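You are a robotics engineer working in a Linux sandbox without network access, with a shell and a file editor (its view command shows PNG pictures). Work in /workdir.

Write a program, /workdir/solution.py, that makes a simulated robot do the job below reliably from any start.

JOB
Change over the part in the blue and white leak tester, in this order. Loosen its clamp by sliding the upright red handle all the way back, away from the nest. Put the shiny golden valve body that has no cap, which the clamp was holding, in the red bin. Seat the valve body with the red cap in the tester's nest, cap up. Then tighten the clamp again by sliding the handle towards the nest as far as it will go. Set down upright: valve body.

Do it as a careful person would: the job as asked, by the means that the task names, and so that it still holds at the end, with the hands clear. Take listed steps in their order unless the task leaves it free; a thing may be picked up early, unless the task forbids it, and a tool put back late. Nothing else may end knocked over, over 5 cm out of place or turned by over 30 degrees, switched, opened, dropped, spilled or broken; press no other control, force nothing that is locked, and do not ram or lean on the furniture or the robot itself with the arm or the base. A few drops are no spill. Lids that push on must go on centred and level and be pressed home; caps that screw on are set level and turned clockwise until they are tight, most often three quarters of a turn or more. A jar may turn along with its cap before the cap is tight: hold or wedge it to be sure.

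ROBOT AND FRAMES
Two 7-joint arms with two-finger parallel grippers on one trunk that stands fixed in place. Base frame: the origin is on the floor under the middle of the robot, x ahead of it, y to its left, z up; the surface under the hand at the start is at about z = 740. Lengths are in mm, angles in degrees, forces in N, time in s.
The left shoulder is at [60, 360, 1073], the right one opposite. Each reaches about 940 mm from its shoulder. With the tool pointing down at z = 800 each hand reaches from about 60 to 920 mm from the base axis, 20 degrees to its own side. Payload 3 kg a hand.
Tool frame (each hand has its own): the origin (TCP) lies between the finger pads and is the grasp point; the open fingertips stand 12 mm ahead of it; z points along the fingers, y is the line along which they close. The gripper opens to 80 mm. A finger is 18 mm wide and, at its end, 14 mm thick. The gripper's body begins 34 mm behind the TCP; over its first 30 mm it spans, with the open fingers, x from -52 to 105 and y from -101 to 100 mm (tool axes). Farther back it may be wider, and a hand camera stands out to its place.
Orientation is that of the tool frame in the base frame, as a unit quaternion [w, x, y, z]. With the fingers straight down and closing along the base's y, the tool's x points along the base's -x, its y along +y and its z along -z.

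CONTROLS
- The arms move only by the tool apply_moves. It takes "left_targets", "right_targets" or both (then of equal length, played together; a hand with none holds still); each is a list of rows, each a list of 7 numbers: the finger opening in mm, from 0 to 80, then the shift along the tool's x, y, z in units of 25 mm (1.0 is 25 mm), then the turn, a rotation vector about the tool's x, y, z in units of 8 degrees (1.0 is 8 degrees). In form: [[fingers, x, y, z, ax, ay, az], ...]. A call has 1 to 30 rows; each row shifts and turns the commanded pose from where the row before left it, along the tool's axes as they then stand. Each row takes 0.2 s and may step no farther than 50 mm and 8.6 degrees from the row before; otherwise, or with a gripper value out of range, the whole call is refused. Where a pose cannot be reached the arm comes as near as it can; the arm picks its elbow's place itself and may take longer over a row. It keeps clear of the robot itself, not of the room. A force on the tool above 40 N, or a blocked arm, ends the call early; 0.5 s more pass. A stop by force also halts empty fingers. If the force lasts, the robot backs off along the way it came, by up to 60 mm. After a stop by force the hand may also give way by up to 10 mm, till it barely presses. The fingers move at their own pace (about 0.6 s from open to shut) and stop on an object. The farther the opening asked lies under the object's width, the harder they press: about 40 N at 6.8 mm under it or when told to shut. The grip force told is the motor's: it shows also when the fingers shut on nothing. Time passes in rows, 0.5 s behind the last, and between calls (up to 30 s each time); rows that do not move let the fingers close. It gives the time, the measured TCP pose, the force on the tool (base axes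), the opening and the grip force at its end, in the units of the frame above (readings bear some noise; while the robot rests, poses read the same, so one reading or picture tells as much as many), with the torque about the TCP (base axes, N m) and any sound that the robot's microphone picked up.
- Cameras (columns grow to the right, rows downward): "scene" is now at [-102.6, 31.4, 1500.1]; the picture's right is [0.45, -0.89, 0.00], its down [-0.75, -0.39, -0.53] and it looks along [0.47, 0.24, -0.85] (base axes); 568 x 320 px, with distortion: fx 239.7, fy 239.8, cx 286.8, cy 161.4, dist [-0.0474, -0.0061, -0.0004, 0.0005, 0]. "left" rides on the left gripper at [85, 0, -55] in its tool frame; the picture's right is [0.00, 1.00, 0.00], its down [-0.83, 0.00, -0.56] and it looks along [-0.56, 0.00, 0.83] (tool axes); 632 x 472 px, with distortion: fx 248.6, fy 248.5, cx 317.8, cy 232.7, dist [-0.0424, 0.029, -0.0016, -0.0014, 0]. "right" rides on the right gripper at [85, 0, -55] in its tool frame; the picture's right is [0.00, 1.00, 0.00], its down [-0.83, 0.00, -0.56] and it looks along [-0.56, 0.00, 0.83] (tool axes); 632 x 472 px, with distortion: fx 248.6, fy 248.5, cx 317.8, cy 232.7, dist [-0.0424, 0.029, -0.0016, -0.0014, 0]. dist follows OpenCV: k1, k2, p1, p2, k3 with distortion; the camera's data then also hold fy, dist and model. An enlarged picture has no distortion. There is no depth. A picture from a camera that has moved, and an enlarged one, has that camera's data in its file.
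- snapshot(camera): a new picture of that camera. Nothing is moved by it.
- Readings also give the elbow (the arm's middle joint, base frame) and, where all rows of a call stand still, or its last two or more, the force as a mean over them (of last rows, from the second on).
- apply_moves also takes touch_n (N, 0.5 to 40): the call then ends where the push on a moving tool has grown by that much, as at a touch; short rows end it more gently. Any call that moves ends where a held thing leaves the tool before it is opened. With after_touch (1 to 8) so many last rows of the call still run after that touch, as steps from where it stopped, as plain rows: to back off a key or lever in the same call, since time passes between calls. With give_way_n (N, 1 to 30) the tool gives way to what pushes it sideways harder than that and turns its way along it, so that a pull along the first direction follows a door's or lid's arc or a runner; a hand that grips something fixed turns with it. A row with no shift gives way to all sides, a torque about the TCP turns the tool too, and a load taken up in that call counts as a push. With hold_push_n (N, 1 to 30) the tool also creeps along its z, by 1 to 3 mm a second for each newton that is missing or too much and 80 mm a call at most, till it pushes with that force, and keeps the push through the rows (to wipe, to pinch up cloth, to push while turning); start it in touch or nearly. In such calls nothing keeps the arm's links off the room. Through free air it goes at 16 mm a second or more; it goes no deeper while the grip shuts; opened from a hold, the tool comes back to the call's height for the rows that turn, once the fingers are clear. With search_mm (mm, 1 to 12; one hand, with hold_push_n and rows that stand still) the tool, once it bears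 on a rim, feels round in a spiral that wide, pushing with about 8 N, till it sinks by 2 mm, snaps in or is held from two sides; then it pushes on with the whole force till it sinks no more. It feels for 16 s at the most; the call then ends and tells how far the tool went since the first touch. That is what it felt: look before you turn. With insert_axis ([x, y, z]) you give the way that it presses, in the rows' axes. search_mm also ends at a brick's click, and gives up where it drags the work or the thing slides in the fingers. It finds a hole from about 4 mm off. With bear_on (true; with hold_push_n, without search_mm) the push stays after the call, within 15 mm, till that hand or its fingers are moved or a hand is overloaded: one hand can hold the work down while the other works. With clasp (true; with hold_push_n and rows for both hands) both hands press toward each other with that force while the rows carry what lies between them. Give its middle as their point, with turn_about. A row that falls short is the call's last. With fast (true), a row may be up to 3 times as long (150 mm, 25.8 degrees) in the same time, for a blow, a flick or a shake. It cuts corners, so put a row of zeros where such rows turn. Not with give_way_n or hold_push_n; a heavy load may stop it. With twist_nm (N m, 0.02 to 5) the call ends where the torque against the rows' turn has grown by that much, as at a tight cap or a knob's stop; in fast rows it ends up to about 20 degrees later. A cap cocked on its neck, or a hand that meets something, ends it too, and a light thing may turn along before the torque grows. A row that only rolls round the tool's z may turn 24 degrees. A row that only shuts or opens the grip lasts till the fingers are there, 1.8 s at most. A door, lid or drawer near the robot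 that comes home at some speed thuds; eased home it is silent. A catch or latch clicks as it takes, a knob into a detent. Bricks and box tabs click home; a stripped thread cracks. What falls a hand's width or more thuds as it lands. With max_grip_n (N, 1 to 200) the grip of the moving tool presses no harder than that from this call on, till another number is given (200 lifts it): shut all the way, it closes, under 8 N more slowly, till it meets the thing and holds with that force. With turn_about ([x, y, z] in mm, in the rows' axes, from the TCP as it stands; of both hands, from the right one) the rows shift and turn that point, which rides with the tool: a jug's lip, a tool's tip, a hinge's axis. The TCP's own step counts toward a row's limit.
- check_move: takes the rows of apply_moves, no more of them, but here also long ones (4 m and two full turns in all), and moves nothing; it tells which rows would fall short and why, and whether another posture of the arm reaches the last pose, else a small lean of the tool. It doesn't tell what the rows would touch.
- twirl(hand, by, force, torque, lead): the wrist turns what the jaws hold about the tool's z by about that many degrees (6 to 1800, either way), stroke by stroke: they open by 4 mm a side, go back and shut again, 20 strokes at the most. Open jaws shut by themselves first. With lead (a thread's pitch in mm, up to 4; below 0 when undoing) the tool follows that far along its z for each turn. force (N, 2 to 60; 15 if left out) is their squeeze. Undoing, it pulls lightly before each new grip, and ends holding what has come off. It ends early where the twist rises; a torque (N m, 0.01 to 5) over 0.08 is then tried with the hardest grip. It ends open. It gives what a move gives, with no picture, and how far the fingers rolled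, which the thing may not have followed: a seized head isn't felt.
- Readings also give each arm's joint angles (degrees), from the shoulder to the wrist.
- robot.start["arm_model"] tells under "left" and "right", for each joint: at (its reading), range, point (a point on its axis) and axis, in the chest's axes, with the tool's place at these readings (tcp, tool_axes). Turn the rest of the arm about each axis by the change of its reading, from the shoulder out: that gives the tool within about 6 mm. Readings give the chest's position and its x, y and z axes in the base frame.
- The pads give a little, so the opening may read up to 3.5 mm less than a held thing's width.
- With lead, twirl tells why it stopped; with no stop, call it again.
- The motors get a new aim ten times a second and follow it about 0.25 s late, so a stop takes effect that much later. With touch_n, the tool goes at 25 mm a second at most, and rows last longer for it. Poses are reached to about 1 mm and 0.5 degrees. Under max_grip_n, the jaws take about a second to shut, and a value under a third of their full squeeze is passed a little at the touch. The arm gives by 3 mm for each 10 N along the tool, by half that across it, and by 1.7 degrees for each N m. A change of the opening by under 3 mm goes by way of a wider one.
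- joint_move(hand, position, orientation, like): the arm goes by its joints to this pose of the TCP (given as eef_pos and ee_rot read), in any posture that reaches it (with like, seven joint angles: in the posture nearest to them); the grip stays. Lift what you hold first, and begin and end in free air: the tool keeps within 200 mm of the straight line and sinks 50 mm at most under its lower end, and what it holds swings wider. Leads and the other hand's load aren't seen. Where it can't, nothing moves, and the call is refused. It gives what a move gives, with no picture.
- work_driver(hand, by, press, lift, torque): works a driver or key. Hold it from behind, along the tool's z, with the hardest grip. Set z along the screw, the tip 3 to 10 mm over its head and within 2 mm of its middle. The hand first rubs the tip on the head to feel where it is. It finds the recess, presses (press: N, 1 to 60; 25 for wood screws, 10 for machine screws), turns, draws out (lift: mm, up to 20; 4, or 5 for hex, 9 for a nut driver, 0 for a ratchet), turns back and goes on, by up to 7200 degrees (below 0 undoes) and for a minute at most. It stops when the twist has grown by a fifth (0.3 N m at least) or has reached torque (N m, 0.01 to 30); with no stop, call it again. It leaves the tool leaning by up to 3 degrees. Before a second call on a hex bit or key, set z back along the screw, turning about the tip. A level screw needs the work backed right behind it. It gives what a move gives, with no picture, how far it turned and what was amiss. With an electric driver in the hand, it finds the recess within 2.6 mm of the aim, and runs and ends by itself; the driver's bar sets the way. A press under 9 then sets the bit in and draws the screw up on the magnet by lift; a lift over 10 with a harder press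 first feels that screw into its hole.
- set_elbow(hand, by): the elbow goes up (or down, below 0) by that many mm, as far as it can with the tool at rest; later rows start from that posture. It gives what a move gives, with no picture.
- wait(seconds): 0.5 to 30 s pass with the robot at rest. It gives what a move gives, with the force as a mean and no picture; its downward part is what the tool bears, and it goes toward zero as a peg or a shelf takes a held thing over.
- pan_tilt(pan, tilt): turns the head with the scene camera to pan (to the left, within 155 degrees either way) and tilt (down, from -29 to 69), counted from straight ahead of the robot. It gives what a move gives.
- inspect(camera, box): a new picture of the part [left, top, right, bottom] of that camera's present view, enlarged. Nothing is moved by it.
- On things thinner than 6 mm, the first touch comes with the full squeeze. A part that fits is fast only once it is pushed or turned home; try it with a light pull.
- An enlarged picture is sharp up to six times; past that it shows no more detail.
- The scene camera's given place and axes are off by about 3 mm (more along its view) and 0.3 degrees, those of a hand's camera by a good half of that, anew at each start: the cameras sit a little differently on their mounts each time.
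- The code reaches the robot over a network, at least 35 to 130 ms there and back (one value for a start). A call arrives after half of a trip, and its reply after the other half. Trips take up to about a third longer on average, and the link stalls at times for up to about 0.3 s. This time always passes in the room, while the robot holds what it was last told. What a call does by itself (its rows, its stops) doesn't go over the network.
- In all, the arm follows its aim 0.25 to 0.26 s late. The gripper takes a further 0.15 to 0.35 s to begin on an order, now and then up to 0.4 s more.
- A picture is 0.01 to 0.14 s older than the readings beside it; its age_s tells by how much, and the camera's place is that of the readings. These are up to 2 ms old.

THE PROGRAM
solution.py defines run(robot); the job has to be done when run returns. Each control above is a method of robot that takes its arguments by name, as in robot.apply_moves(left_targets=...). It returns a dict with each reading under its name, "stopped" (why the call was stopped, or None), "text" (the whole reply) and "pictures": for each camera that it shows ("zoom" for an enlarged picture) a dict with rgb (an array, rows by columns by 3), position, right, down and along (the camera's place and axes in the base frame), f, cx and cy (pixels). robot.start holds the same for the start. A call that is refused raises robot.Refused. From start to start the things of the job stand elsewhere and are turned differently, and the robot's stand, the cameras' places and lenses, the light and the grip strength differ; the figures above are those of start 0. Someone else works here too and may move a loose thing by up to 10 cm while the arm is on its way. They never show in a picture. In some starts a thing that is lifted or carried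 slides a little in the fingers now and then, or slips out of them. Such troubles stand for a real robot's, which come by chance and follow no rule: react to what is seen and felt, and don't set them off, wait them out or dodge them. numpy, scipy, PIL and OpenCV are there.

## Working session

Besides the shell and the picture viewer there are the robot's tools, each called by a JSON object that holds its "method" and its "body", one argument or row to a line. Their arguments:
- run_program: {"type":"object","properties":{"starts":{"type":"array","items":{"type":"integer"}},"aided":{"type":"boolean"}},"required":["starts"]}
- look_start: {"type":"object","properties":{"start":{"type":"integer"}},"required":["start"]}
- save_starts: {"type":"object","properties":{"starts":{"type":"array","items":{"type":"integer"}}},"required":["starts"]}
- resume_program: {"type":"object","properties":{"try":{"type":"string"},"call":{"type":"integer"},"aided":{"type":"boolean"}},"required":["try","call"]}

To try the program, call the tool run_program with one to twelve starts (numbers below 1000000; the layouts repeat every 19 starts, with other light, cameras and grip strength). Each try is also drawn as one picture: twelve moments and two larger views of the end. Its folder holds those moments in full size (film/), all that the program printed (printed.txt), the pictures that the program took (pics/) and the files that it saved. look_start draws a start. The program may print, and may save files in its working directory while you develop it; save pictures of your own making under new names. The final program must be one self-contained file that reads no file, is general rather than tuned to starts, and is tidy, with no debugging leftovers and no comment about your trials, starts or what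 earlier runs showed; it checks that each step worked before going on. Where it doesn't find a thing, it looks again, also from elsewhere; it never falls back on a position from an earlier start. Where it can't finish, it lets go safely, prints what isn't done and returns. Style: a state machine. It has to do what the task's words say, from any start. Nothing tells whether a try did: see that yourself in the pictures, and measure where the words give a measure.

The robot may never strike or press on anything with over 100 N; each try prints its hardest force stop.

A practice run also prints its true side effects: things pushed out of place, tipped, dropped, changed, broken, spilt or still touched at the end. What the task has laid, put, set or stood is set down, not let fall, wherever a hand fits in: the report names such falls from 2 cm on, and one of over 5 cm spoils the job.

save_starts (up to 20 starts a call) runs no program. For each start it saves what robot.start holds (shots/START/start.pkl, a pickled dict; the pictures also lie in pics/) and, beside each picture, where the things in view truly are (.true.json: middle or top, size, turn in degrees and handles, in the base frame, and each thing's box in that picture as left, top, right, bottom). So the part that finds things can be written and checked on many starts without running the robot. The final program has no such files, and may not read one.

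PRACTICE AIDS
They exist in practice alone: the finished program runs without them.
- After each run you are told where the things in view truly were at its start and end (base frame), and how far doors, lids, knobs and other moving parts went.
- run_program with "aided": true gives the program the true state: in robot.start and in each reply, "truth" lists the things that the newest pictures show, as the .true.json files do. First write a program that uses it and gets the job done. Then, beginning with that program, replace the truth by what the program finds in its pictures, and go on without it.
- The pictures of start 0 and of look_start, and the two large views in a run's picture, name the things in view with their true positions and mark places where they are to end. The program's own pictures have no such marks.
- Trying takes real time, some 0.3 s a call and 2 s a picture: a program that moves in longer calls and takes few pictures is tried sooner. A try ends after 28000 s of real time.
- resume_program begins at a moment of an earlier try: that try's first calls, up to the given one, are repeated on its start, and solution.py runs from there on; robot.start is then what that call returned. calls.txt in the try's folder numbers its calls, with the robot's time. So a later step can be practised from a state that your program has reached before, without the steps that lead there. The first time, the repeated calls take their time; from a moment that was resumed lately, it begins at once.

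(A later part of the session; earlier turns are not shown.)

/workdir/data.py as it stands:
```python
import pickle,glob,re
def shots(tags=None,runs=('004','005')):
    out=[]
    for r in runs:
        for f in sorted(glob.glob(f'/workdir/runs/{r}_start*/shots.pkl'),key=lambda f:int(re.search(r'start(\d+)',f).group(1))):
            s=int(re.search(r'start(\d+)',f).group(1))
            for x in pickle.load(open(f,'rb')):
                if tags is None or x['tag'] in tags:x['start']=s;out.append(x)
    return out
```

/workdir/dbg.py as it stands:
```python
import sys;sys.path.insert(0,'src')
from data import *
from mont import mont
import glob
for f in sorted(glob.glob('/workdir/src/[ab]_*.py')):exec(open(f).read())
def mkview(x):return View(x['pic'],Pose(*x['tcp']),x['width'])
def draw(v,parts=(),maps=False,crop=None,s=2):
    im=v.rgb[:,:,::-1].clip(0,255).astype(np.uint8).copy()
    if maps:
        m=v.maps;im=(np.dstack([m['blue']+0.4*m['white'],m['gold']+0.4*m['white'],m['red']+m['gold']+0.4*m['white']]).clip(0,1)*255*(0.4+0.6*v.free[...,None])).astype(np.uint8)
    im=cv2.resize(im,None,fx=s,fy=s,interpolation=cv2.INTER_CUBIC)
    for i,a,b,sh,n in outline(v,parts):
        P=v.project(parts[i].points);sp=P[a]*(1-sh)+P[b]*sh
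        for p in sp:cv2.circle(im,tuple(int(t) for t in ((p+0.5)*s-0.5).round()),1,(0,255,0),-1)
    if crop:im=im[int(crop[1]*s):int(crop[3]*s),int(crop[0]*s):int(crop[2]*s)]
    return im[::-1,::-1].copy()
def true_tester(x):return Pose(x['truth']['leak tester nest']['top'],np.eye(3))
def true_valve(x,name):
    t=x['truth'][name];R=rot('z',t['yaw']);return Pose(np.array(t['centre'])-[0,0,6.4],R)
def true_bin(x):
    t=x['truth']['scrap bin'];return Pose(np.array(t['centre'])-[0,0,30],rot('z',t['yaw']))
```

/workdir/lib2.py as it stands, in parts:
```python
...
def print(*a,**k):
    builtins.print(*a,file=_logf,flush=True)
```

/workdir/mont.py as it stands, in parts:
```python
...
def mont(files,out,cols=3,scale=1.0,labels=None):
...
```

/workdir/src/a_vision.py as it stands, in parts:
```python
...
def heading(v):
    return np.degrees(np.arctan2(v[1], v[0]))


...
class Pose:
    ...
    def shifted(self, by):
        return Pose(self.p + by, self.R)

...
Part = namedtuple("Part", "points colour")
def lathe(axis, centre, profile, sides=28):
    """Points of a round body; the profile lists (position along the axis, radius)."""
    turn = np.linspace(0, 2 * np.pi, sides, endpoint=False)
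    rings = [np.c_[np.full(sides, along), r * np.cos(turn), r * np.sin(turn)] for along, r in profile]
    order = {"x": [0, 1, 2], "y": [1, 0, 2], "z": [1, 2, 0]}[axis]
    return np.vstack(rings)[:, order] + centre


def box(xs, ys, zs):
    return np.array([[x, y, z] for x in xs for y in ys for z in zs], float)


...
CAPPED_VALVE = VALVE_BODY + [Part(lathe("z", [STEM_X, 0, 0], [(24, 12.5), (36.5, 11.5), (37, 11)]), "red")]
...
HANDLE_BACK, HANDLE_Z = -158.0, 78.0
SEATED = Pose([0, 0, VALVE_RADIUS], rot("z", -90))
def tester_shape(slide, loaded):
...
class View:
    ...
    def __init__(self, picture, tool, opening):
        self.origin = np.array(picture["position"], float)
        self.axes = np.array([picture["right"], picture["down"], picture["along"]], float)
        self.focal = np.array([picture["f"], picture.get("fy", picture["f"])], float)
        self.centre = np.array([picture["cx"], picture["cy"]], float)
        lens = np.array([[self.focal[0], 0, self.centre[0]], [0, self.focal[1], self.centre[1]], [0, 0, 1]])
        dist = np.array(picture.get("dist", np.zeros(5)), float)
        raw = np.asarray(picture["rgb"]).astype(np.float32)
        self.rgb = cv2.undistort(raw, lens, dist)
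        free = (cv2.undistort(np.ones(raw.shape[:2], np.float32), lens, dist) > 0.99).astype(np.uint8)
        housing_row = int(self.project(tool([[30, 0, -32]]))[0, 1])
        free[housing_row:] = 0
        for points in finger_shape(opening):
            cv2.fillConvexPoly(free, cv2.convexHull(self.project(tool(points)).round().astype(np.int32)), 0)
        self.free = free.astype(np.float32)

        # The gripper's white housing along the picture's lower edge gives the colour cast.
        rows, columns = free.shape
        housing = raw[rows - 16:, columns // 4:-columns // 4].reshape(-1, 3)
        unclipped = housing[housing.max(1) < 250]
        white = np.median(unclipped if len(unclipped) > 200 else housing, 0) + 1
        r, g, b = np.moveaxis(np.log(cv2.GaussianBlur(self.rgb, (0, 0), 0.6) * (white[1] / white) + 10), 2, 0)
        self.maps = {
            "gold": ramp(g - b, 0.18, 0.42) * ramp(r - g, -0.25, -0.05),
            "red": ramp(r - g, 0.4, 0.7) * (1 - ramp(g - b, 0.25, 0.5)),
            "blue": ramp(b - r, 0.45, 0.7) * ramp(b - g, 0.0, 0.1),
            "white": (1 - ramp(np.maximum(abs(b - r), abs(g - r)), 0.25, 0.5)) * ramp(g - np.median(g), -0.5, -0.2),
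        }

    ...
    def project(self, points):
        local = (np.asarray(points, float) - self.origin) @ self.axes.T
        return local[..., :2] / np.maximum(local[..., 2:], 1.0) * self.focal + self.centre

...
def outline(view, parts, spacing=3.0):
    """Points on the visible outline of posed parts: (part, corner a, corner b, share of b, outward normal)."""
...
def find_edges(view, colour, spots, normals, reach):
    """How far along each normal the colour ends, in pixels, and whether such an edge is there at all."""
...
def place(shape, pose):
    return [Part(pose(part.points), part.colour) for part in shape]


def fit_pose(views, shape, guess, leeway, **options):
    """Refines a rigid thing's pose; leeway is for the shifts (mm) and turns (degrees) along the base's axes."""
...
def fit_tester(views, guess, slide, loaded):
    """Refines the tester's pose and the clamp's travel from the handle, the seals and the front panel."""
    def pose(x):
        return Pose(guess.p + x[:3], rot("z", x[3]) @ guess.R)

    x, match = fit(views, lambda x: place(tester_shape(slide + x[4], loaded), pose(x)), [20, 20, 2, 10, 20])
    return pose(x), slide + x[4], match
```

```bash
cd /workdir && cat lib2.py && cat aided1.py && cat mont.py
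```

```text
import numpy as np, pickle
from scipy.spatial.transform import Rotation as Rot
DOWN=np.array([[-1.,0,0],[0,1,0],[0,0,-1]])
def rot(axis,deg):
    a=np.zeros(3);a['xyz'.index(axis)]=np.radians(deg);return Rot.from_rotvec(a).as_matrix()
class Arm:
    def __init__(s,robot,hand):
        s.robot=robot;s.hand=hand;s.last=robot.start;s.w=min(80.,s.last[hand+'_width'])
        if s.last[hand+'_grip_force']>5:s.w=0
    def pose(s):
        q=s.last[s.hand+'_ee_rot']
        return np.array(s.last[s.hand+'_eef_pos'],float),Rot.from_quat([q[1],q[2],q[3],q[0]]).as_matrix()
    def rows(s,way,w=None,step=40,turn=8):
        p0,R0=s.pose();out=[]
        if w is not None:s.w=w
        for p,R in way:
            p=np.array(p,float)
            rv=Rot.from_matrix(R0.T@R).as_rotvec()
            n=max(1,int(np.ceil(max(np.linalg.norm(p-p0)/step,np.degrees(np.linalg.norm(rv))/turn))))
            Rk=R0
            for k in range(n):
                d=Rk.T@(p-p0)/n
                out.append([float(s.w)]+list(map(float,d/25))+list(map(float,np.degrees(rv)/n/8)))
                Rk=Rk@Rot.from_rotvec(rv/n).as_matrix()
            p0,R0=p,R
        return out
    def play(s,rows,**kw):
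        for i in range(0,len(rows),30):
            s.last=s.robot.apply_moves(**{s.hand+'_targets':rows[i:i+30]},**kw)
            if s.last['stopped']:break
        return s.last
    def path(s,way,w=None,step=40,settle=2,**kw):
        rows=s.rows(way,w,step)+[[float(s.w)]+[0]*6]*settle
        r=s.play(rows,**kw)
        pp,RR=s.pose();p,R=way[-1]
        print('t%.1f'%r['clock'],s.hand[0],'go',np.round(p,1),'err',(pp-p).round(1),round(np.degrees(Rot.from_matrix(RR.T@R).magnitude()),2),'F',r.get(s.hand+'_mean force',r[s.hand+'_wrist_force']),'w',r[s.hand+'_width'],r[s.hand+'_grip_force'],r['stopped'] or '',r.get('sound',''))
        return r
    def go(s,p,R,w=None,step=40,**kw):return s.path([(np.array(p,float),R)],w,step,**kw)
    def grip(s,w,**kw):
        s.w=w
        r=s.play([[float(w),0,0,0,0,0,0]],**kw)
        print(s.hand,'grip',w,'->',r[s.hand+'_width'],r[s.hand+'_grip_force'],r[s.hand+'_wrist_force'],r['stopped'])
        return r
class Log:
    def __init__(s,robot):s.robot=robot;s.T={};s.shots=[];s.upd(robot.start)
    def upd(s,r):
        for t in r.get('truth',[]):
            n=t['name']
            if n in s.T and n in('scrap bin','capped valve body','cracked valve body','tester clamp'):
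                o=s.T[n]
                if any(o.get(k)!=t.get(k) for k in('centre','yaw','tilt')):print('      ',n,{k:v for k,v in t.items() if k in('centre','now','yaw','tilt')})
            s.T[n]=t
    def shot(s,tag,arm,cam='left',box=None):
        r=s.robot.inspect(camera=cam,box=box) if box else s.robot.snapshot(camera=cam)
        s.upd(r);p=dict(r['pictures']['zoom' if box else cam])
        s.shots.append(dict(tag=tag,pic=p,truth=dict(s.T),tcp=arm.pose(),width=arm.last[arm.hand+'_width']))
        return p
    def c(s,n):return np.array(s.T[n].get('centre',s.T[n].get('top')),float)
    def save(s):pickle.dump(s.shots,open('shots.pkl','wb'))
import builtins
_logf=open('log.txt','w')
def print(*a,**k):
    builtins.print(*a,file=_logf,flush=True)
exec(open('/workdir/lib2.py').read())
def run(robot):
    G=Log(robot)
    try: job(robot,G)
    finally: G.save()
def slide(L,G,d):
    n=G.c('leak tester nest');h=n+[0,-158+G.T['tester clamp']['now'],82]
    Rh=rot('y',-25)@DOWN
    L.path([(h+[-30,0,70],Rh)],50)
    L.go(h,Rh,step=20)
    G.shot('handle',L)
    L.grip(0)
    r=L.go(h+[0,d*40,0],Rh,step=4,touch_n=12,settle=0)
    G.shot('slid',L)
    L.grip(50)
    p,_=L.pose()
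    L.go(p+[-30,0,70],Rh)
def pick(L,G,name,dz):
    for k in range(4):
        c=G.c(name);R=rot('z',G.T[name]['yaw']+90)@DOWN
        s=c+R[:,1]*-6+[0,0,dz]
        L.go(s+[0,0,80],R,50)
        G.shot('over '+name,L)
        if np.linalg.norm(G.c(name)-c)>2:continue
        L.go(s+[0,0,25],R,step=25)
        G.shot('near '+name,L)
        if np.linalg.norm(G.c(name)-c)>2:continue
        L.go(s,R,step=8,touch_n=8)
        G.shot('at '+name,L)
        if np.linalg.norm(G.c(name)-c)>2:
            L.go(s+[0,0,80],R);continue
        L.grip(0)
        r=L.go([s[0],s[1],875],R,step=15)
        G.shot('held '+name,L)
        return not r['stopped']
def lost(L,G):
    print(L.last['text'][-300:])
    G.shot('lost',L);L.robot.wait(seconds=1);G.shot('lost',L);G.shot('lost',L,'scene')
    p,R=L.pose();L.go(p+[0,0,100],R,80);G.shot('lost',L)
def job(robot,G):
    L=Arm(robot,'left');Rr=Arm(robot,'right')
    Rr.go([400,-480,1120],DOWN)
    L.last=Rr.last
    L.go([520,60,1080],rot('y',10)@DOWN)
    G.shot('survey',L)
    n=G.c('leak tester nest')
    L.go(n+[-50,-45,170],DOWN)
    G.shot('tester',L)
    slide(L,G,-1)
    if not pick(L,G,'cracked valve body',28):return lost(L,G)
    p,R=L.pose()
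    if L.go(p+[-100,0,0],R,step=25)['stopped']:return lost(L,G)
    for k in range(3):
        b=G.c('scrap bin')
        t=np.array([b[0],b[1]-6,875]);d=t[:2]-[60,360];ex=np.linalg.norm(d)-780
        if ex>0:t[:2]-=d/np.linalg.norm(d)*ex
        if L.go(t,DOWN,step=25)['stopped']:return lost(L,G)
        G.shot('over bin',L)
        if np.linalg.norm(G.c('scrap bin')-b)<3:break
    if L.go([t[0],t[1],815],DOWN,step=15)['stopped']:return lost(L,G)
    L.go([t[0],t[1],788],DOWN,step=3,touch_n=4,settle=0)
    L.grip(40)
    L.go([t[0],t[1],900],DOWN,step=25)
    G.shot('in bin',L)
    L.go(n+[-20,-20,130],DOWN,80)
    G.shot('empty nest',L)
    if not pick(L,G,'capped valve body',29):return lost(L,G)
    if L.go([n[0]-80,n[1]-6,875],DOWN,step=25)['stopped']:return lost(L,G)
    G.shot('carried',L)
    if L.go([n[0],n[1]-6,875],DOWN,step=25)['stopped']:return lost(L,G)
    G.shot('over nest',L)
    off=G.c('capped valve body')-n
    if L.go([n[0]-off[0],n[1]-6-off[1],848],DOWN,step=15)['stopped']:return lost(L,G)
    L.go([n[0]-off[0],n[1]-6-off[1],815],DOWN,step=3,touch_n=4,settle=0)
    G.shot('seated',L)
    L.grip(45)
    L.go(n+[0,-6,130],DOWN,step=25)
    G.shot('released',L)
    slide(L,G,1)
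    L.go(n+[-50,-45,170],DOWN,80)
    G.shot('end',L)
import sys,cv2,numpy as np
def mont(files,out,cols=3,scale=1.0,labels=None):
    ims=[cv2.imread(f) if isinstance(f,str) else f for f in files]
    ims=[cv2.resize(i,None,fx=scale,fy=scale,interpolation=cv2.INTER_CUBIC if scale>1 else cv2.INTER_AREA) for i in ims]
    h=max(i.shape[0] for i in ims);w=max(i.shape[1] for i in ims)
    rows=(len(ims)+cols-1)//cols
    M=np.zeros((rows*h,cols*w,3),np.uint8)
    for k,i in enumerate(ims):
        r,c=divmod(k,cols);M[r*h:r*h+i.shape[0],c*w:c*w+i.shape[1]]=i
        if labels: cv2.putText(M,str(labels[k]),(c*w+4,r*h+16),0,0.55,(0,255,255),2)
    cv2.imwrite(out,M)
if __name__=='__main__':
    mont(sys.argv[4:],sys.argv[1],int(sys.argv[2]),float(sys.argv[3]),labels=[f.split('/')[-1][:14] for f in sys.argv[4:]])
```

```bash
cd /workdir && cat > t5.py <<'EOF'
exec(open('dbg.py').read())
S=shots(['tester','empty nest','survey','end'])
x=[s for s in S if s['start']==3]
ims=[]
for s in x:
    v=mkview(s)
    ims.append(draw(v,place(tester_shape(s['truth']['tester clamp']['now'],s['tag']!='empty nest'),true_tester(s)),s=1.5))
mont(ims,'v/a.png',2)
print(x[0]['truth'].keys())
for k,t in x[0]['truth'].items():print(k,{a:b for a,b in t.items() if a not in('name','box')})
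EOF
python t5.py
```

```text
dict_keys(['tester clamp', 'cracked valve body', 'scrap bin', 'capped valve body', 'leak tester nest', 'press lever', 'press ram', 'marking punch', 'air valve lever', 'rework bin', 'test button', 'finished parts tray', 'brass valve blank', 'deburring brush', 'red dust cap', 'brush switch', 'sponge', 'oil jug'])
tester clamp {'centre': [740.0, -5.0, 811.0], 'handles': [[740.0, -46.0, 845.0]], 'moves': 'slides', 'axis': [0.0, 1.0, 0.0], 'now': 27.0, 'shut_open': [0.0, 35.0]}
cracked valve body {'centre': [740.0, 85.0, 795.0], 'size': [54.0, 43.0, 55.0], 'yaw': -90.0, 'tilt': 0, 'foot_top_z': [768.0, 823.0]}
scrap bin {'centre': [607.0, -76.0, 770.0], 'size': [125.0, 125.0, 60.0], 'yaw': 37.0, 'tilt': 0, 'foot_top_z': [740.0, 800.0]}
capped valve body {'centre': [400.0, 30.0, 767.0], 'size': [54.0, 43.0, 55.0], 'yaw': -90.0, 'tilt': 0, 'foot_top_z': [740.0, 795.0]}
leak tester nest {'top': [740.0, 85.0, 768.0], 'size': [60.0, 49.0], 'yaw': -90.0}
press lever {'centre': [812.0, -290.0, 1095.0], 'handles': [[795.0, -294.0, 1200.0]], 'moves': 'turns', 'axis': [0.0, -1.0, 0.0], 'pivot': [830.0, -282.0, 980.0], 'now': -0.0, 'shut_open': [0.0, 100.0]}
press ram {'centre': [800.0, -240.0, 966.0], 'moves': 'slides', 'axis': [0.0, 0.0, -1.0], 'now': 0.0, 'shut_open': [0.0, 42.0]}
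marking punch {'centre': [800.0, -240.0, 867.0], 'moves': 'slides', 'axis': [0.0, 0.0, 1.0], 'now': -0.0, 'shut_open': [0.0, 5.0]}
air valve lever {'centre': [850.0, 74.0, 924.0], 'handles': [[850.0, 56.0, 924.0]], 'moves': 'turns', 'axis': [0.0, 0.0, -1.0], 'pivot': [850.0, 100.0, 890.0], 'now': 0.0, 'shut_open': [0.0, 90.0]}
rework bin {'centre': [530.0, -300.0, 770.0], 'size': [125.0, 125.0, 60.0], 'yaw': -88.0, 'tilt': 0, 'foot_top_z': [740.0, 800.0]}
test button {'centre': [850.0, -20.0, 897.0], 'handles': [[850.0, -20.0, 900.0]], 'moves': 'slides', 'axis': [0.0, 0.0, -1.0], 'now': -0.0, 'shut_open': [0.0, 4.0]}
finished parts tray {'centre': [555.0, 150.0, 750.0], 'size': [218.0, 148.0, 20.0], 'yaw': -90.0, 'tilt': 0, 'foot_top_z': [740.0, 760.0]}
brass valve blank {'centre': [595.0, 350.0, 771.0], 'size': [54.0, 43.0, 55.0], 'yaw': -88.0, 'tilt': 0, 'foot_top_z': [744.0, 798.0]}
deburring brush {'centre': [870.0, -480.0, 883.0], 'moves': 'turns', 'axis': [0.0, 0.0, 1.0], 'pivot': [870.0, -480.0, 854.0], 'now': 0.0, 'shut_open': [0.0, 360.0]}
red dust cap {'centre': [400.0, 24.0, 791.0], 'size': [25.0, 25.0, 13.0], 'yaw': -90.0, 'tilt': 0, 'foot_top_z': [785.0, 798.0]}
brush switch {'centre': [747.0, -480.0, 780.0], 'handles': [[739.0, -480.0, 780.0]], 'moves': 'turns', 'axis': [1.0, 0.0, 0.0], 'pivot': [759.0, -480.0, 780.0], 'now': -30.0, 'shut_open': [-30.0, 30.0]}
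sponge {'centre': [530.0, -480.0, 756.0], 'corners': [[568.0, -518.0, 743.0], [550.0, -430.0, 743.0], [491.0, -442.0, 743.0], [510.0, -530.0, 769.0]], 'top_z': 772.0}
oil jug {'centre': [620.0, -665.0, 812.0], 'size': [173.0, 120.0, 145.0], 'yaw': 10.0, 'tilt': 0, 'foot_top_z': [740.0, 885.0], 'handles': [[699.0, -651.0, 820.0]]}
```

View /workdir/v/a.png

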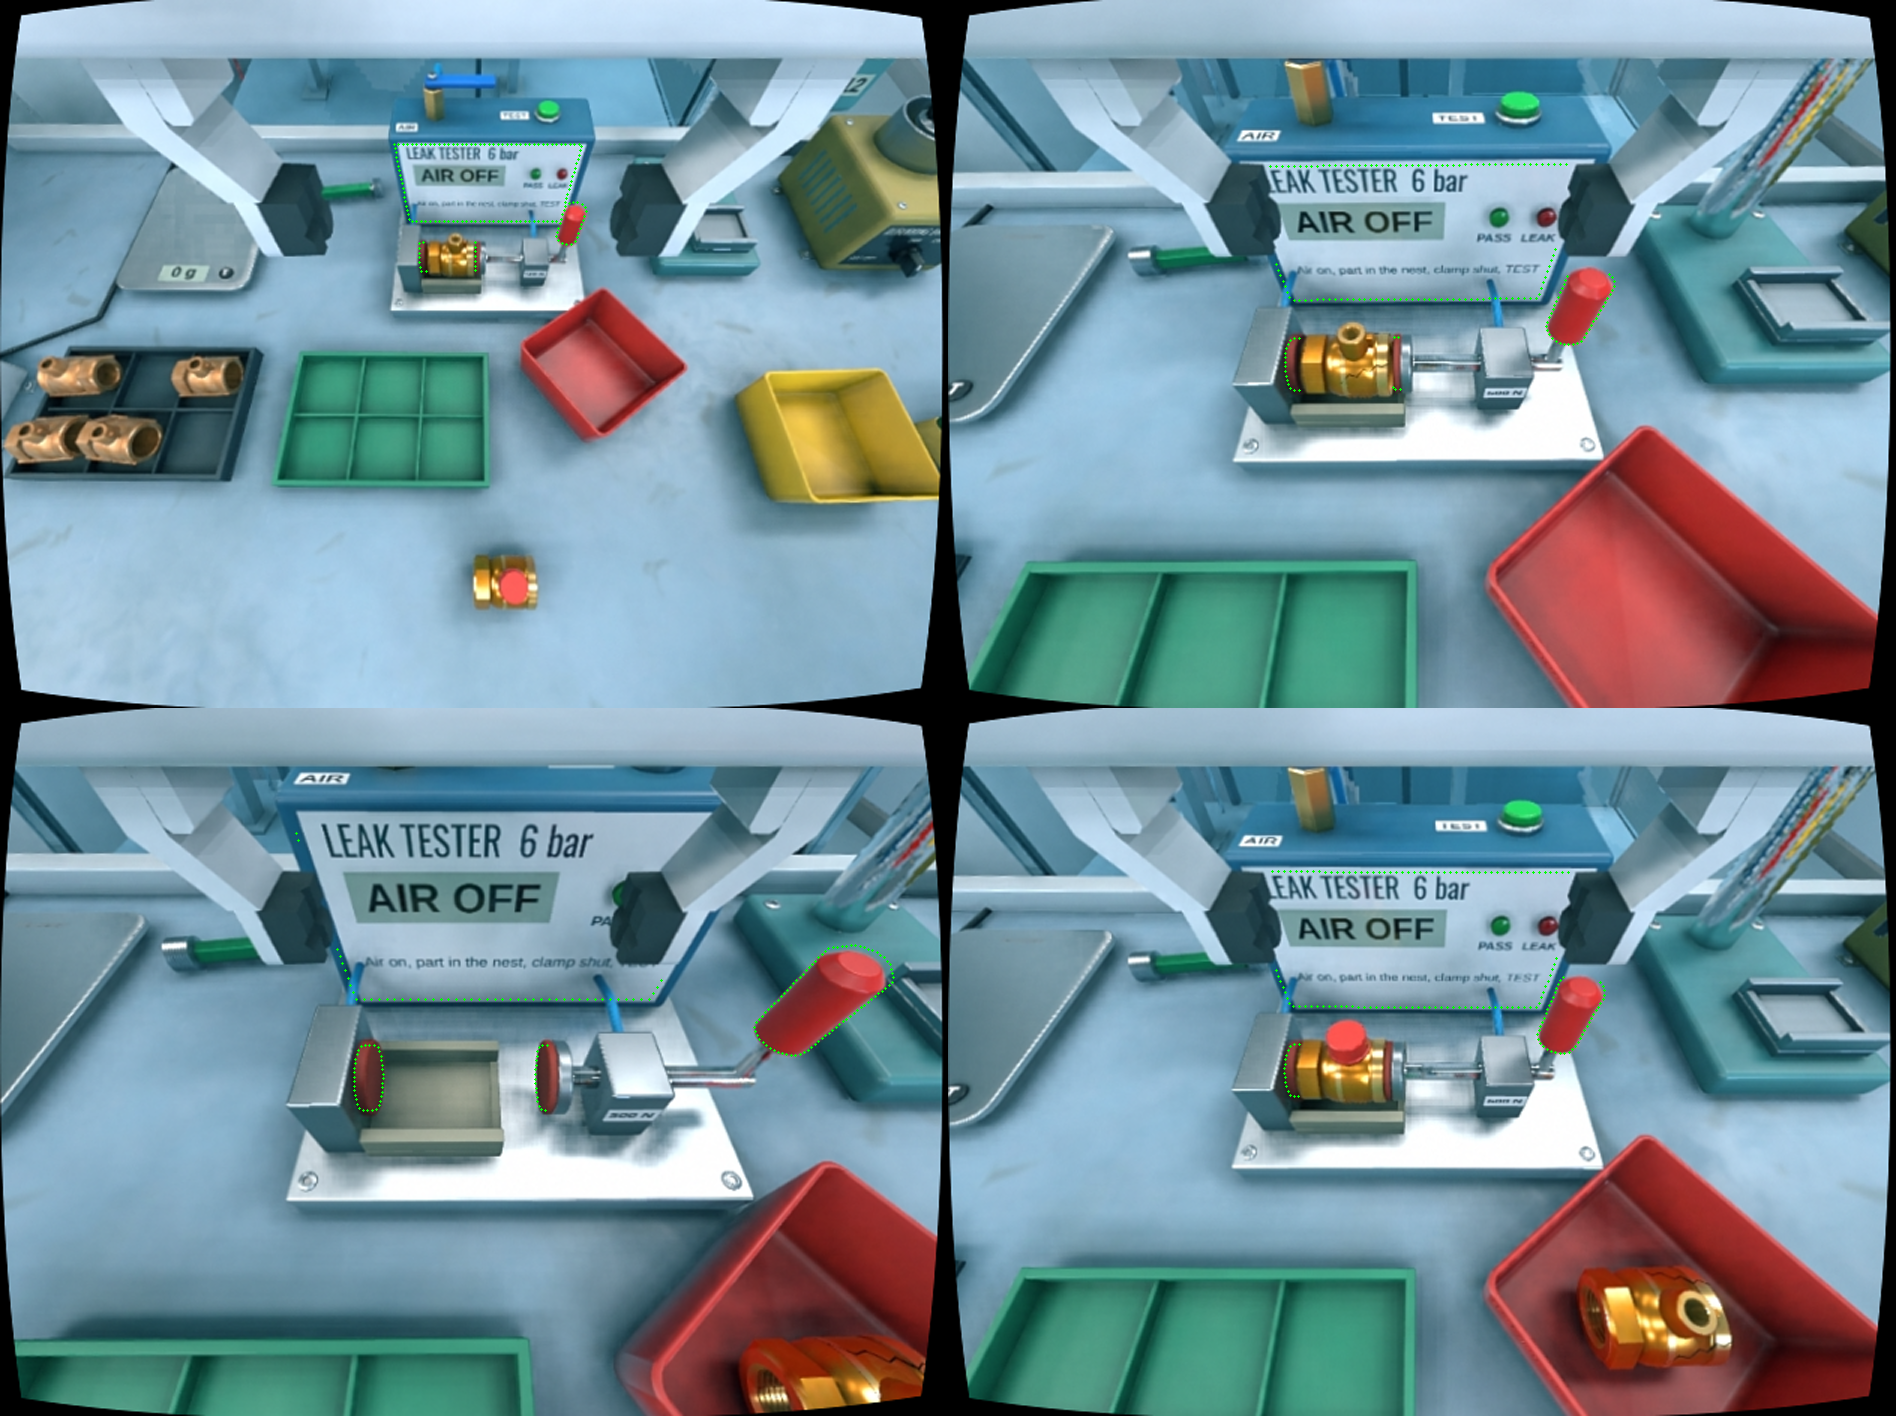

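```bash
cd /workdir && python - <<'EOF'
import re
s=open('src/a_vision.py').read()
s=s.replace("housing_row = int(self.project(tool([[30, 0, -32]]))[0, 1])","housing_row = int(self.project(tool([[44, 0, -32]]))[0, 1])")
open('src/a_vision.py','w').write(s)
EOF
cat > t5.py <<'EOF'
exec(open('dbg.py').read())
np.set_printoptions(precision=1,suppress=True,linewidth=200)
S=shots(['tester','empty nest','survey','end','released','over nest','over cracked valve body','carried'])
v=mkview(S[0]);print(np.where(v.free[:,316]>0)[0].max())
def shape(d,slide,loaded):
    parts = [
        Part(lathe("z", [d[0], HANDLE_BACK+d[1] + slide, 0], [(56+d[2], 11+d[3]), (95+d[4], 11+d[3]), (98+d[5], 8)]), "red"),
        Part(lathe("y", [0, 0, 21+d[6]], [(30+d[8], 17+d[7]), (36+d[9], 17+d[7])]), "red"),
        Part(lathe("y", [0, slide, 21+d[6]], [(-61+d[10], 17+d[7]), (-56.5+d[11], 17+d[7])]), "red"),
        Part(lathe("y", [0, slide, 21+d[6]], [(-69, 17+d[7]), (-62+d[10], 17+d[7])]), None),
        Part(box([75+d[12]], [-145+d[13], 56+d[14]], [2+d[15], 117+d[16]]), "white"),
    ]
    if loaded:
        parts += [Part(SEATED(part.points), None) for part in CAPPED_VALVE]
    return parts
def multifit(items,leeway,reaches=(6,5,4,3,3,3)):
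    leeway=np.array(leeway,float);x=np.zeros(len(leeway))
    for reach in reaches:
        slopes,gaps,total=[],[],0
        for view,posed in items:
            variants = [posed(x)] + [posed(x + 0.1 * unit) for unit in np.eye(len(x))]
            for i, a, b, share, normals in outline(view, variants[0]):
                ends = view.project(np.array([variant[i].points for variant in variants]))
                spots = ends[:, a] * (1 - share) + ends[:, b] * share
                gap, good = find_edges(view, variants[0][i].colour, spots[0], normals, reach)
                slopes.append(np.einsum("knc,nc->nk", spots[1:] - spots[0], normals)[good] / 0.1)
                gaps.append(gap[good]);total += len(gap)
        slopes, gaps = np.vstack(slopes), np.concatenate(gaps)
        step = np.zeros(len(x))
        for _ in range(5):
            weight = 0.25 / (1 + ((gaps - slopes @ step) / (0.25 * reach)) ** 2)
            step = np.linalg.solve(slopes.T @ (slopes * weight[:, None]) + np.diag(leeway ** -2), slopes.T @ (weight * gaps) - x / leeway ** 2)
        x=x+step;match = np.sum(abs(gaps - slopes @ step) < 1.5) / total
    return x,match
if __name__=='__main__':
  R=[]
  for st in sorted({s['start'] for s in S}):
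    items=[]
    for s in S:
        if s['start']!=st:continue
        loaded=s['tag'] in('tester','survey','end','released','over cracked valve body')
        items.append((mkview(s),lambda d,s=s,loaded=loaded:place(shape(d,s['truth']['tester clamp']['now'],loaded),true_tester(s))))
    x,m=multifit(items,[5]*17);R.append(x);print(st,x,round(m,2))
  print(np.mean(R,0));print(np.std(R,0))
EOF
python t5.py
```

```text
352
0 [-0.3 -1.4 -1.4 -0.6 -2.5 -2.6  1.   1.6 -0.9 -2.   0.  -2.4 -0.3 -1.8 -1.9 -2.8 -0. ] 0.8
2 [ 0.3 -1.9 -0.3 -0.6 -1.6 -1.5  3.6  1.6 -1.3 -2.6 -0.  -2.5  0.7 -2.7 -2.4 -1.3 -0. ] 0.84
3 [ 0.3 -0.5 -1.2 -0.4 -2.6 -2.5  1.2  1.9 -0.2 -1.3  0.  -0.6  0.5 -1.  -1.1 -3.   0. ] 0.82
4 [ 1.4  1.7 -4.5 -0.5 -5.9 -5.8  0.5  1.6  1.5  0.2  0.  -1.6  1.   1.8  0.9 -5.2  0. ] 0.81
5 [ 0.6  1.1 -0.5 -0.4 -1.9 -1.8  2.4  2.   1.6  0.3  0.   0.9  0.6  0.9  0.8 -1.9  0. ] 0.83
6 [-2.6 -0.5  1.4 -0.4  0.2  0.2  1.   1.9  0.4 -0.2 -0.  -1.4 -2.  -1.4 -1.6  0.2  0. ] 0.79
7 [ 0.6  0.8  0.2 -0.4 -1.4 -1.2  2.1  2.   0.7 -0.4  0.   0.1  0.4  0.6  0.2 -2.  -0. ] 0.83
8 [-1.1 -2.   0.6 -0.4 -0.9 -0.7  1.3  1.7 -1.9 -2.5  0.  -3.  -1.1 -2.3 -3.  -0.8 -0. ] 0.8
9 [-0.7 -0.7 -2.7 -0.5 -4.  -4.2 -1.3  1.8  3.4 -1.  -0.  -1.6 -0.8 -0.8 -1.4 -3.4  0. ] 0.87
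16 [ 1.5  0.2  0.6 -0.4 -0.8 -0.6  5.7  1.5 -0.4 -1.5 -0.   0.8  1.1  0.1 -1.1  0.1  0. ] 0.83
18 [ 0.3  1.3  1.3 -0.4 -0.4 -0.1  3.2  2.   1.4  0.2  0.   0.8 -0.2  1.5  0.6 -0.2 -0. ] 0.81
[ 0.  -0.2 -0.6 -0.5 -2.  -1.9  1.9  1.8  0.4 -1.   0.  -1.   0.  -0.5 -0.9 -1.8  0. ]
[1.1 1.2 1.7 0.1 1.7 1.7 1.8 0.2 1.5 1.  0.  1.4 0.9 1.5 1.3 1.6 0. ]
```

```bash
cd /workdir && sed -i 's/tool(\[\[44, 0, -32\]\])/tool([[19, 0, -32]])/' src/a_vision.py && python t5.py
```

```text
413
0 [-0.2 -1.5 -1.5 -0.6 -2.6 -2.6  1.   1.6 -0.9 -2.  -0.  -2.4 -0.6 -1.5 -2.1 -2.4 -2.2] 0.84
2 [ 0.4 -2.1 -0.5 -0.6 -1.7 -1.6  3.6  1.6 -1.3 -2.6  0.  -2.5  0.8 -2.7 -2.4 -1.4 -0.7] 0.88
3 [ 0.4 -0.6 -1.3 -0.4 -2.7 -2.5  1.2  1.9 -0.2 -1.3  0.  -0.6  0.3 -0.7 -1.2 -2.8 -2.4] 0.86
4 [ 1.5  1.7 -4.6 -0.5 -6.  -5.9  0.5  1.6  1.5  0.2  0.  -1.6  0.4  2.4  0.7 -4.4 -4.8] 0.85
5 [ 0.8  0.8 -0.8 -0.4 -2.2 -2.   2.4  2.   1.6  0.3  0.   0.9  0.2  1.3  0.6 -1.4 -1.2] 0.87
6 [-2.6 -0.7  1.2 -0.4  0.   0.2  1.   1.9  0.4 -0.2 -0.  -1.4 -2.  -1.4 -1.7  0.2  0.6] 0.83
7 [ 0.5  0.8  0.2 -0.4 -1.3 -1.1  2.1  2.   0.7 -0.4  0.   0.1  0.   1.1  0.1 -1.5 -1.4] 0.86
8 [-1.1 -2.   0.5 -0.5 -1.  -0.7  1.3  1.7 -1.9 -2.5  0.  -3.  -1.3 -2.1 -3.1 -0.6 -0.6] 0.84
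9 [-0.7 -0.7 -2.7 -0.5 -4.  -4.2 -1.3  1.8  3.4 -1.  -0.  -1.6 -0.3 -1.2 -1.2 -4.1 -3.8] 0.89
16 [ 1.6  0.   0.5 -0.4 -1.  -0.7  5.7  1.5 -0.4 -1.5  0.   0.8  1.1  0.1 -1.   0.2  0.2] 0.84
18 [ 0.3  1.4  1.4 -0.4 -0.3 -0.   3.2  2.   1.4  0.2 -0.   0.8 -0.8  2.1  0.4  0.4  0.3] 0.85
[ 0.1 -0.3 -0.7 -0.5 -2.1 -1.9  1.9  1.8  0.4 -1.   0.  -1.  -0.2 -0.2 -1.  -1.6 -1.5]
[1.1 1.3 1.7 0.1 1.7 1.7 1.8 0.2 1.5 1.  0.  1.4 0.9 1.7 1.2 1.6 1.6]
```

```bash
cd /workdir && python - <<'EOF'
s=open('src/a_vision.py').read()
a=s.index("    parts = [\n        Part(lathe(\"z\", [0, HANDLE_BACK");b=s.index("    if loaded:")
s=s[:a]+'''    parts = [
        Part(lathe("z", [0, HANDLE_BACK + slide, 0], [(55.5, 10.6), (93, 10.6), (96, 8)]), "red"),
        Part(lathe("y", [0, 0, 22.5], [(30.3, 18.8), (35.2, 18.8)]), "red"),
        Part(lathe("y", [0, slide, 22.5], [(-61.5, 18.8), (-57.3, 18.8)]), "red"),
        Part(lathe("y", [0, slide, 22.5], [(-69, 18.8), (-62.5, 18.8)]), None),
        Part(box([75], [-145, 55], [0.5, 115.5]), "white"),
    ]
'''+s[b:]
s=s.replace("[20, 20, 2, 10, 20]","[20, 20, 4, 10, 20]")
open('src/a_vision.py','w').write(s)
EOF
cat > t6.py <<'EOF'
exec(open('dbg.py').read())
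import time
np.set_printoptions(precision=1,suppress=True,linewidth=200)
S=shots()
rng=np.random.default_rng(0)
for st in sorted({s['start'] for s in S}):
    D={s['tag']:s for s in S if s['start']==st}
    print('start',st)
    for tag,loaded in(('survey',1),('tester',1),('empty nest',0),('carried',0),('end',1)):
        if tag not in D:continue
        s=D[tag];v=mkview(s);T=true_tester(s);sl=s['truth']['tester clamp']['now']
        t=time.time();P,slide,m=fit_tester([v],T.shifted(rng.normal(0,2,3)*[1,1,0]),sl,loaded)
        print('  %-12s'%tag,P.p-T.p,'yaw %.1f'%heading(P.R[:,0]),'slide %.1f'%(slide-sl),'m %.2f'%m,'%.2fs'%(time.time()-t),end=' |')
        if tag in('tester','carried','end'):print()
EOF
python t6.py
```

```text
start 0
  survey       [-2.  -1.7 -0.5] yaw 0.0 slide -0.0 m 0.88 0.04s |  tester       [-0.  -1.3 -1. ] yaw -0.2 slide -0.1 m 0.88 0.04s |
  empty nest   [-0.3 -1.2 -0.7] yaw 0.0 slide -0.4 m 0.89 0.03s |  carried      [-1.3 -2.7 -0.9] yaw 0.4 slide 0.7 m 0.72 0.03s |
  end          [-0.4 -1.3 -0.8] yaw -0.1 slide 0.2 m 0.90 0.04s |
start 2
  survey       [-0.7 -1.4  1.6] yaw -0.5 slide -0.4 m 0.93 0.04s |  tester       [ 1.2 -1.2  0.7] yaw -0.5 slide -0.4 m 0.94 0.04s |
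  empty nest   [ 0.8 -1.1  0.6] yaw -0.2 slide -0.4 m 0.94 0.03s |  carried      [-0.6 -3.2 -0. ] yaw 0.5 slide 0.4 m 0.71 0.03s |
  end          [ 1.1 -1.4  0.9] yaw -0.4 slide -0.3 m 0.93 0.04s |
start 3
  survey       [-1.3 -0.3 -1.1] yaw -0.2 slide 0.1 m 0.88 0.04s |  tester       [-0.  -0.7 -0.7] yaw 0.1 slide 0.3 m 0.92 0.04s |
  empty nest   [-0.  -0.4 -0.8] yaw 0.1 slide 0.2 m 0.96 0.03s |  carried      [ 1.5 -0.3 -0.7] yaw -0.5 slide -0.2 m 0.71 0.03s |
  end          [ 0.3 -0.5 -0.9] yaw -0.0 slide 0.2 m 0.93 0.04s |
start 4
  survey       [-0.6  2.3 -3.5] yaw -0.3 slide -0.3 m 0.92 0.04s |  tester       [ 1.6  2.  -3.7] yaw -0.1 slide 0.0 m 0.91 0.04s |
  empty nest   [ 1.6  2.  -3.8] yaw -0.1 slide -0.2 m 0.92 0.03s |  carried      [ 0.2  1.3 -3.9] yaw 0.3 slide 0.5 m 0.72 0.03s |
  end          [ 1.6  1.9 -4.1] yaw -0.1 slide -0.3 m 0.88 0.04s |
start 5
  survey       [-0.6  1.9  0.2] yaw -0.2 slide -0.2 m 0.93 0.04s |  tester       [0.4 1.7 0.4] yaw -0.2 slide -0.1 m 0.94 0.04s |
  empty nest   [-0.   1.4  0.3] yaw 0.1 slide 0.3 m 0.98 0.03s |  carried      [-0.6  0.7 -0. ] yaw 0.1 slide 0.3 m 0.69 0.03s |
  end          [0.4 1.6 0.2] yaw -0.1 slide -0.3 m 0.93 0.04s |
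start 6
  survey       [-1.4 -1.   1.8] yaw -0.3 slide -0.2 m 0.93 0.04s |  tester       [-1.5 -0.6  1.9] yaw -0.3 slide 0.0 m 0.90 0.04s |
  empty nest   [-2.2 -0.6  2.2] yaw -0.2 slide 0.1 m 0.91 0.03s |  carried      [10.   3.3  2.1] yaw -4.4 slide -4.7 m 0.81 0.03s |
  end          [-1.5 -0.5  1.8] yaw -0.3 slide 0.2 m 0.91 0.04s |
start 7
  survey       [-1.5  1.   0.1] yaw 0.1 slide 0.1 m 0.87 0.04s |  tester       [ 0.1  0.7 -0.1] yaw 0.2 slide 0.3 m 0.93 0.04s |
  empty nest   [-0.3  0.4  0.2] yaw 0.3 slide -0.0 m 0.95 0.03s |  carried      [-0.7  0.2  1. ] yaw 0.4 slide 0.9 m 0.75 0.03s |
  end          [-0.2  0.6  0.2] yaw 0.2 slide 0.2 m 0.93 0.04s |
start 8
  survey       [-1.7 -2.9 -0.1] yaw 0.1 slide 0.2 m 0.93 0.03s |  tester       [-0.8 -2.2  0.7] yaw 0.1 slide 0.1 m 0.89 0.04s |
  empty nest   [-1.2 -2.5  0.9] yaw 0.1 slide -0.1 m 0.90 0.04s |  carried      [-3.1 -3.9  0.9] yaw 1.0 slide 1.2 m 0.73 0.03s |
  end          [-1.1 -2.3  0.6] yaw 0.1 slide 0.4 m 0.91 0.04s |
start 9
  survey       [-0.1 -0.6 -1.7] yaw -0.5 slide -0.4 m 0.92 0.04s |  tester       [-0.5 -0.6 -2.1] yaw -0.1 slide -0.1 m 0.90 0.04s |
start 16
  survey       [2.  0.9 0.4] yaw -0.4 slide -0.4 m 0.86 0.04s |  tester       [1.6 0.4 1.5] yaw -0.3 slide 0.0 m 0.92 0.04s |
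  empty nest   [1.5 0.1 1.7] yaw -0.1 slide 0.7 m 0.72 0.03s |  carried      [ 0.7 -0.5  0.9] yaw 0.2 slide 0.4 m 0.68 0.03s |
  end          [2.3 0.3 1.2] yaw -0.3 slide -0.1 m 0.93 0.04s |
start 18
  survey       [-0.2  2.   0.7] yaw -0.0 slide -0.3 m 0.86 0.04s |  tester       [-0.3  1.2  1.5] yaw 0.2 slide 0.1 m 0.92 0.04s |
  empty nest   [-0.4  0.9  1.6] yaw 0.3 slide 0.3 m 0.94 0.04s |  carried      [-1.6  0.6  1.9] yaw 0.6 slide 1.0 m 0.76 0.03s |
  end          [-0.   1.1  1.2] yaw 0.2 slide 0.1 m 0.92 0.04s |
```

```bash
cd /workdir && cat > t7.py <<'EOF'
exec(open('dbg.py').read())
import time
np.set_printoptions(precision=1,suppress=True,linewidth=200)
S=shots()
rng=np.random.default_rng(0)
res={}
ims=[]
for st in sorted({s['start'] for s in S}):
    D={s['tag']:s for s in S if s['start']==st}
    s=D['tester'];T=true_tester(s);P,slide,m=fit_tester([mkview(s)],T,s['truth']['tester clamp']['now'],1);off=P.p-T.p
    for tag,name in(('tester','cracked'),('over cracked valve body','cracked'),('near cracked valve body','cracked'),('held cracked valve body','cracked'),('over bin','cracked'),('in bin','cracked'),('survey','capped'),('over capped valve body','capped'),('near capped valve body','capped'),('held capped valve body','capped'),('carried','capped'),('over nest','capped'),('released','capped'),('end','capped')):
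        if tag not in D:continue
        s=D[tag];v=mkview(s);T=true_valve(s,name+' valve body');shape=BARE_VALVE if name=='cracked' else CAPPED_VALVE
        P,m=fit_pose([v],shape,T.shifted(off+rng.normal(0,1.5,3)),[15,15,5,5,5,15])
        e=Rotation.from_matrix(P.R@T.R.T).as_rotvec(degrees=True)
        res.setdefault((tag,name),[]).append(np.r_[P.p-T.p-off,e,m*10])
        if st==5:
            c=v.project(T.p);ims.append(draw(v,place(shape,P),crop=(max(c[0]-80,0),max(c[1]-70,0),c[0]+80,c[1]+70),s=3))
for k,r in res.items():print('%-40s'%str(k),np.mean(r,0),np.std(r,0))
mont(ims,'v/a.png',4)
EOF
python t7.py
```

```text
('tester', 'cracked')                    [ 0.1  0.  -0.5 -0.4 -1.9 -1.3  9.7] [0.6 0.3 0.7 0.4 1.  0.5 0.2]
('over cracked valve body', 'cracked')   [ 0.2  0.  -0.4 -0.6 -1.8 -1.3  9.5] [0.3 0.2 0.5 0.4 0.4 0.2 0.4]
('near cracked valve body', 'cracked')   [ 0.2  0.2  0.2  0.3 -3.  -0.8  8.5] [0.3 0.3 0.3 0.3 0.3 0.3 0.2]
('held cracked valve body', 'cracked')   [ 0.   0.3 -0.  -0.3 -3.2 -0.6  8.7] [0.4 0.5 0.2 1.  1.1 0.5 0.4]
('over bin', 'cracked')                  [-0.4  0.2  0.4  0.4 -3.5 -0.5  8.7] [0.3 0.4 0.3 0.8 1.4 0.6 0.5]
('in bin', 'cracked')                    [ 0.1  0.4 -0.2  0.  -1.  -0.5  9.8] [0.5 0.3 0.7 0.4 0.2 0.4 0.1]
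('survey', 'capped')                     [-0.8  0.1 -4.  -0.1 -0.8  0.1  9.5] [0.5 0.9 1.5 0.5 0.4 0.4 0.3]
('over capped valve body', 'capped')     [ 1.   0.3 -1.1  0.3 -0.5  0.3  9.6] [0.3 0.2 0.4 0.2 0.2 0.2 0.1]
('near capped valve body', 'capped')     [ 0.8  0.3 -0.5  0.4  0.1 -0.1  9.1] [0.3 0.3 0.3 0.2 0.3 0.1 0.2]
('held capped valve body', 'capped')     [ 0.9  0.3 -0.2  0.2 -1.3 -0.3  8. ] [0.3 0.3 0.4 0.6 0.4 0.7 0.3]
('carried', 'capped')                    [ 0.8  0.2  0.1  0.1 -1.1 -0.6  8.3] [0.4 0.5 0.4 0.7 0.5 0.9 0.4]
('over nest', 'capped')                  [ 0.3  0.2  0.  -0.2 -0.8 -0.9  8.8] [0.4 0.3 0.3 0.6 0.3 0.4 0.2]
('released', 'capped')                   [ 0.2  0.3 -0.4  0.2  0.7 -0.7  9.3] [0.4 0.4 0.4 0.2 0.4 0.3 0.3]
('end', 'capped')                        [ 1.3  2.3 -2.   3.3  0.7  2.6  9.2] [0.8 0.4 0.8 0.4 0.8 0.4 0.3]
```

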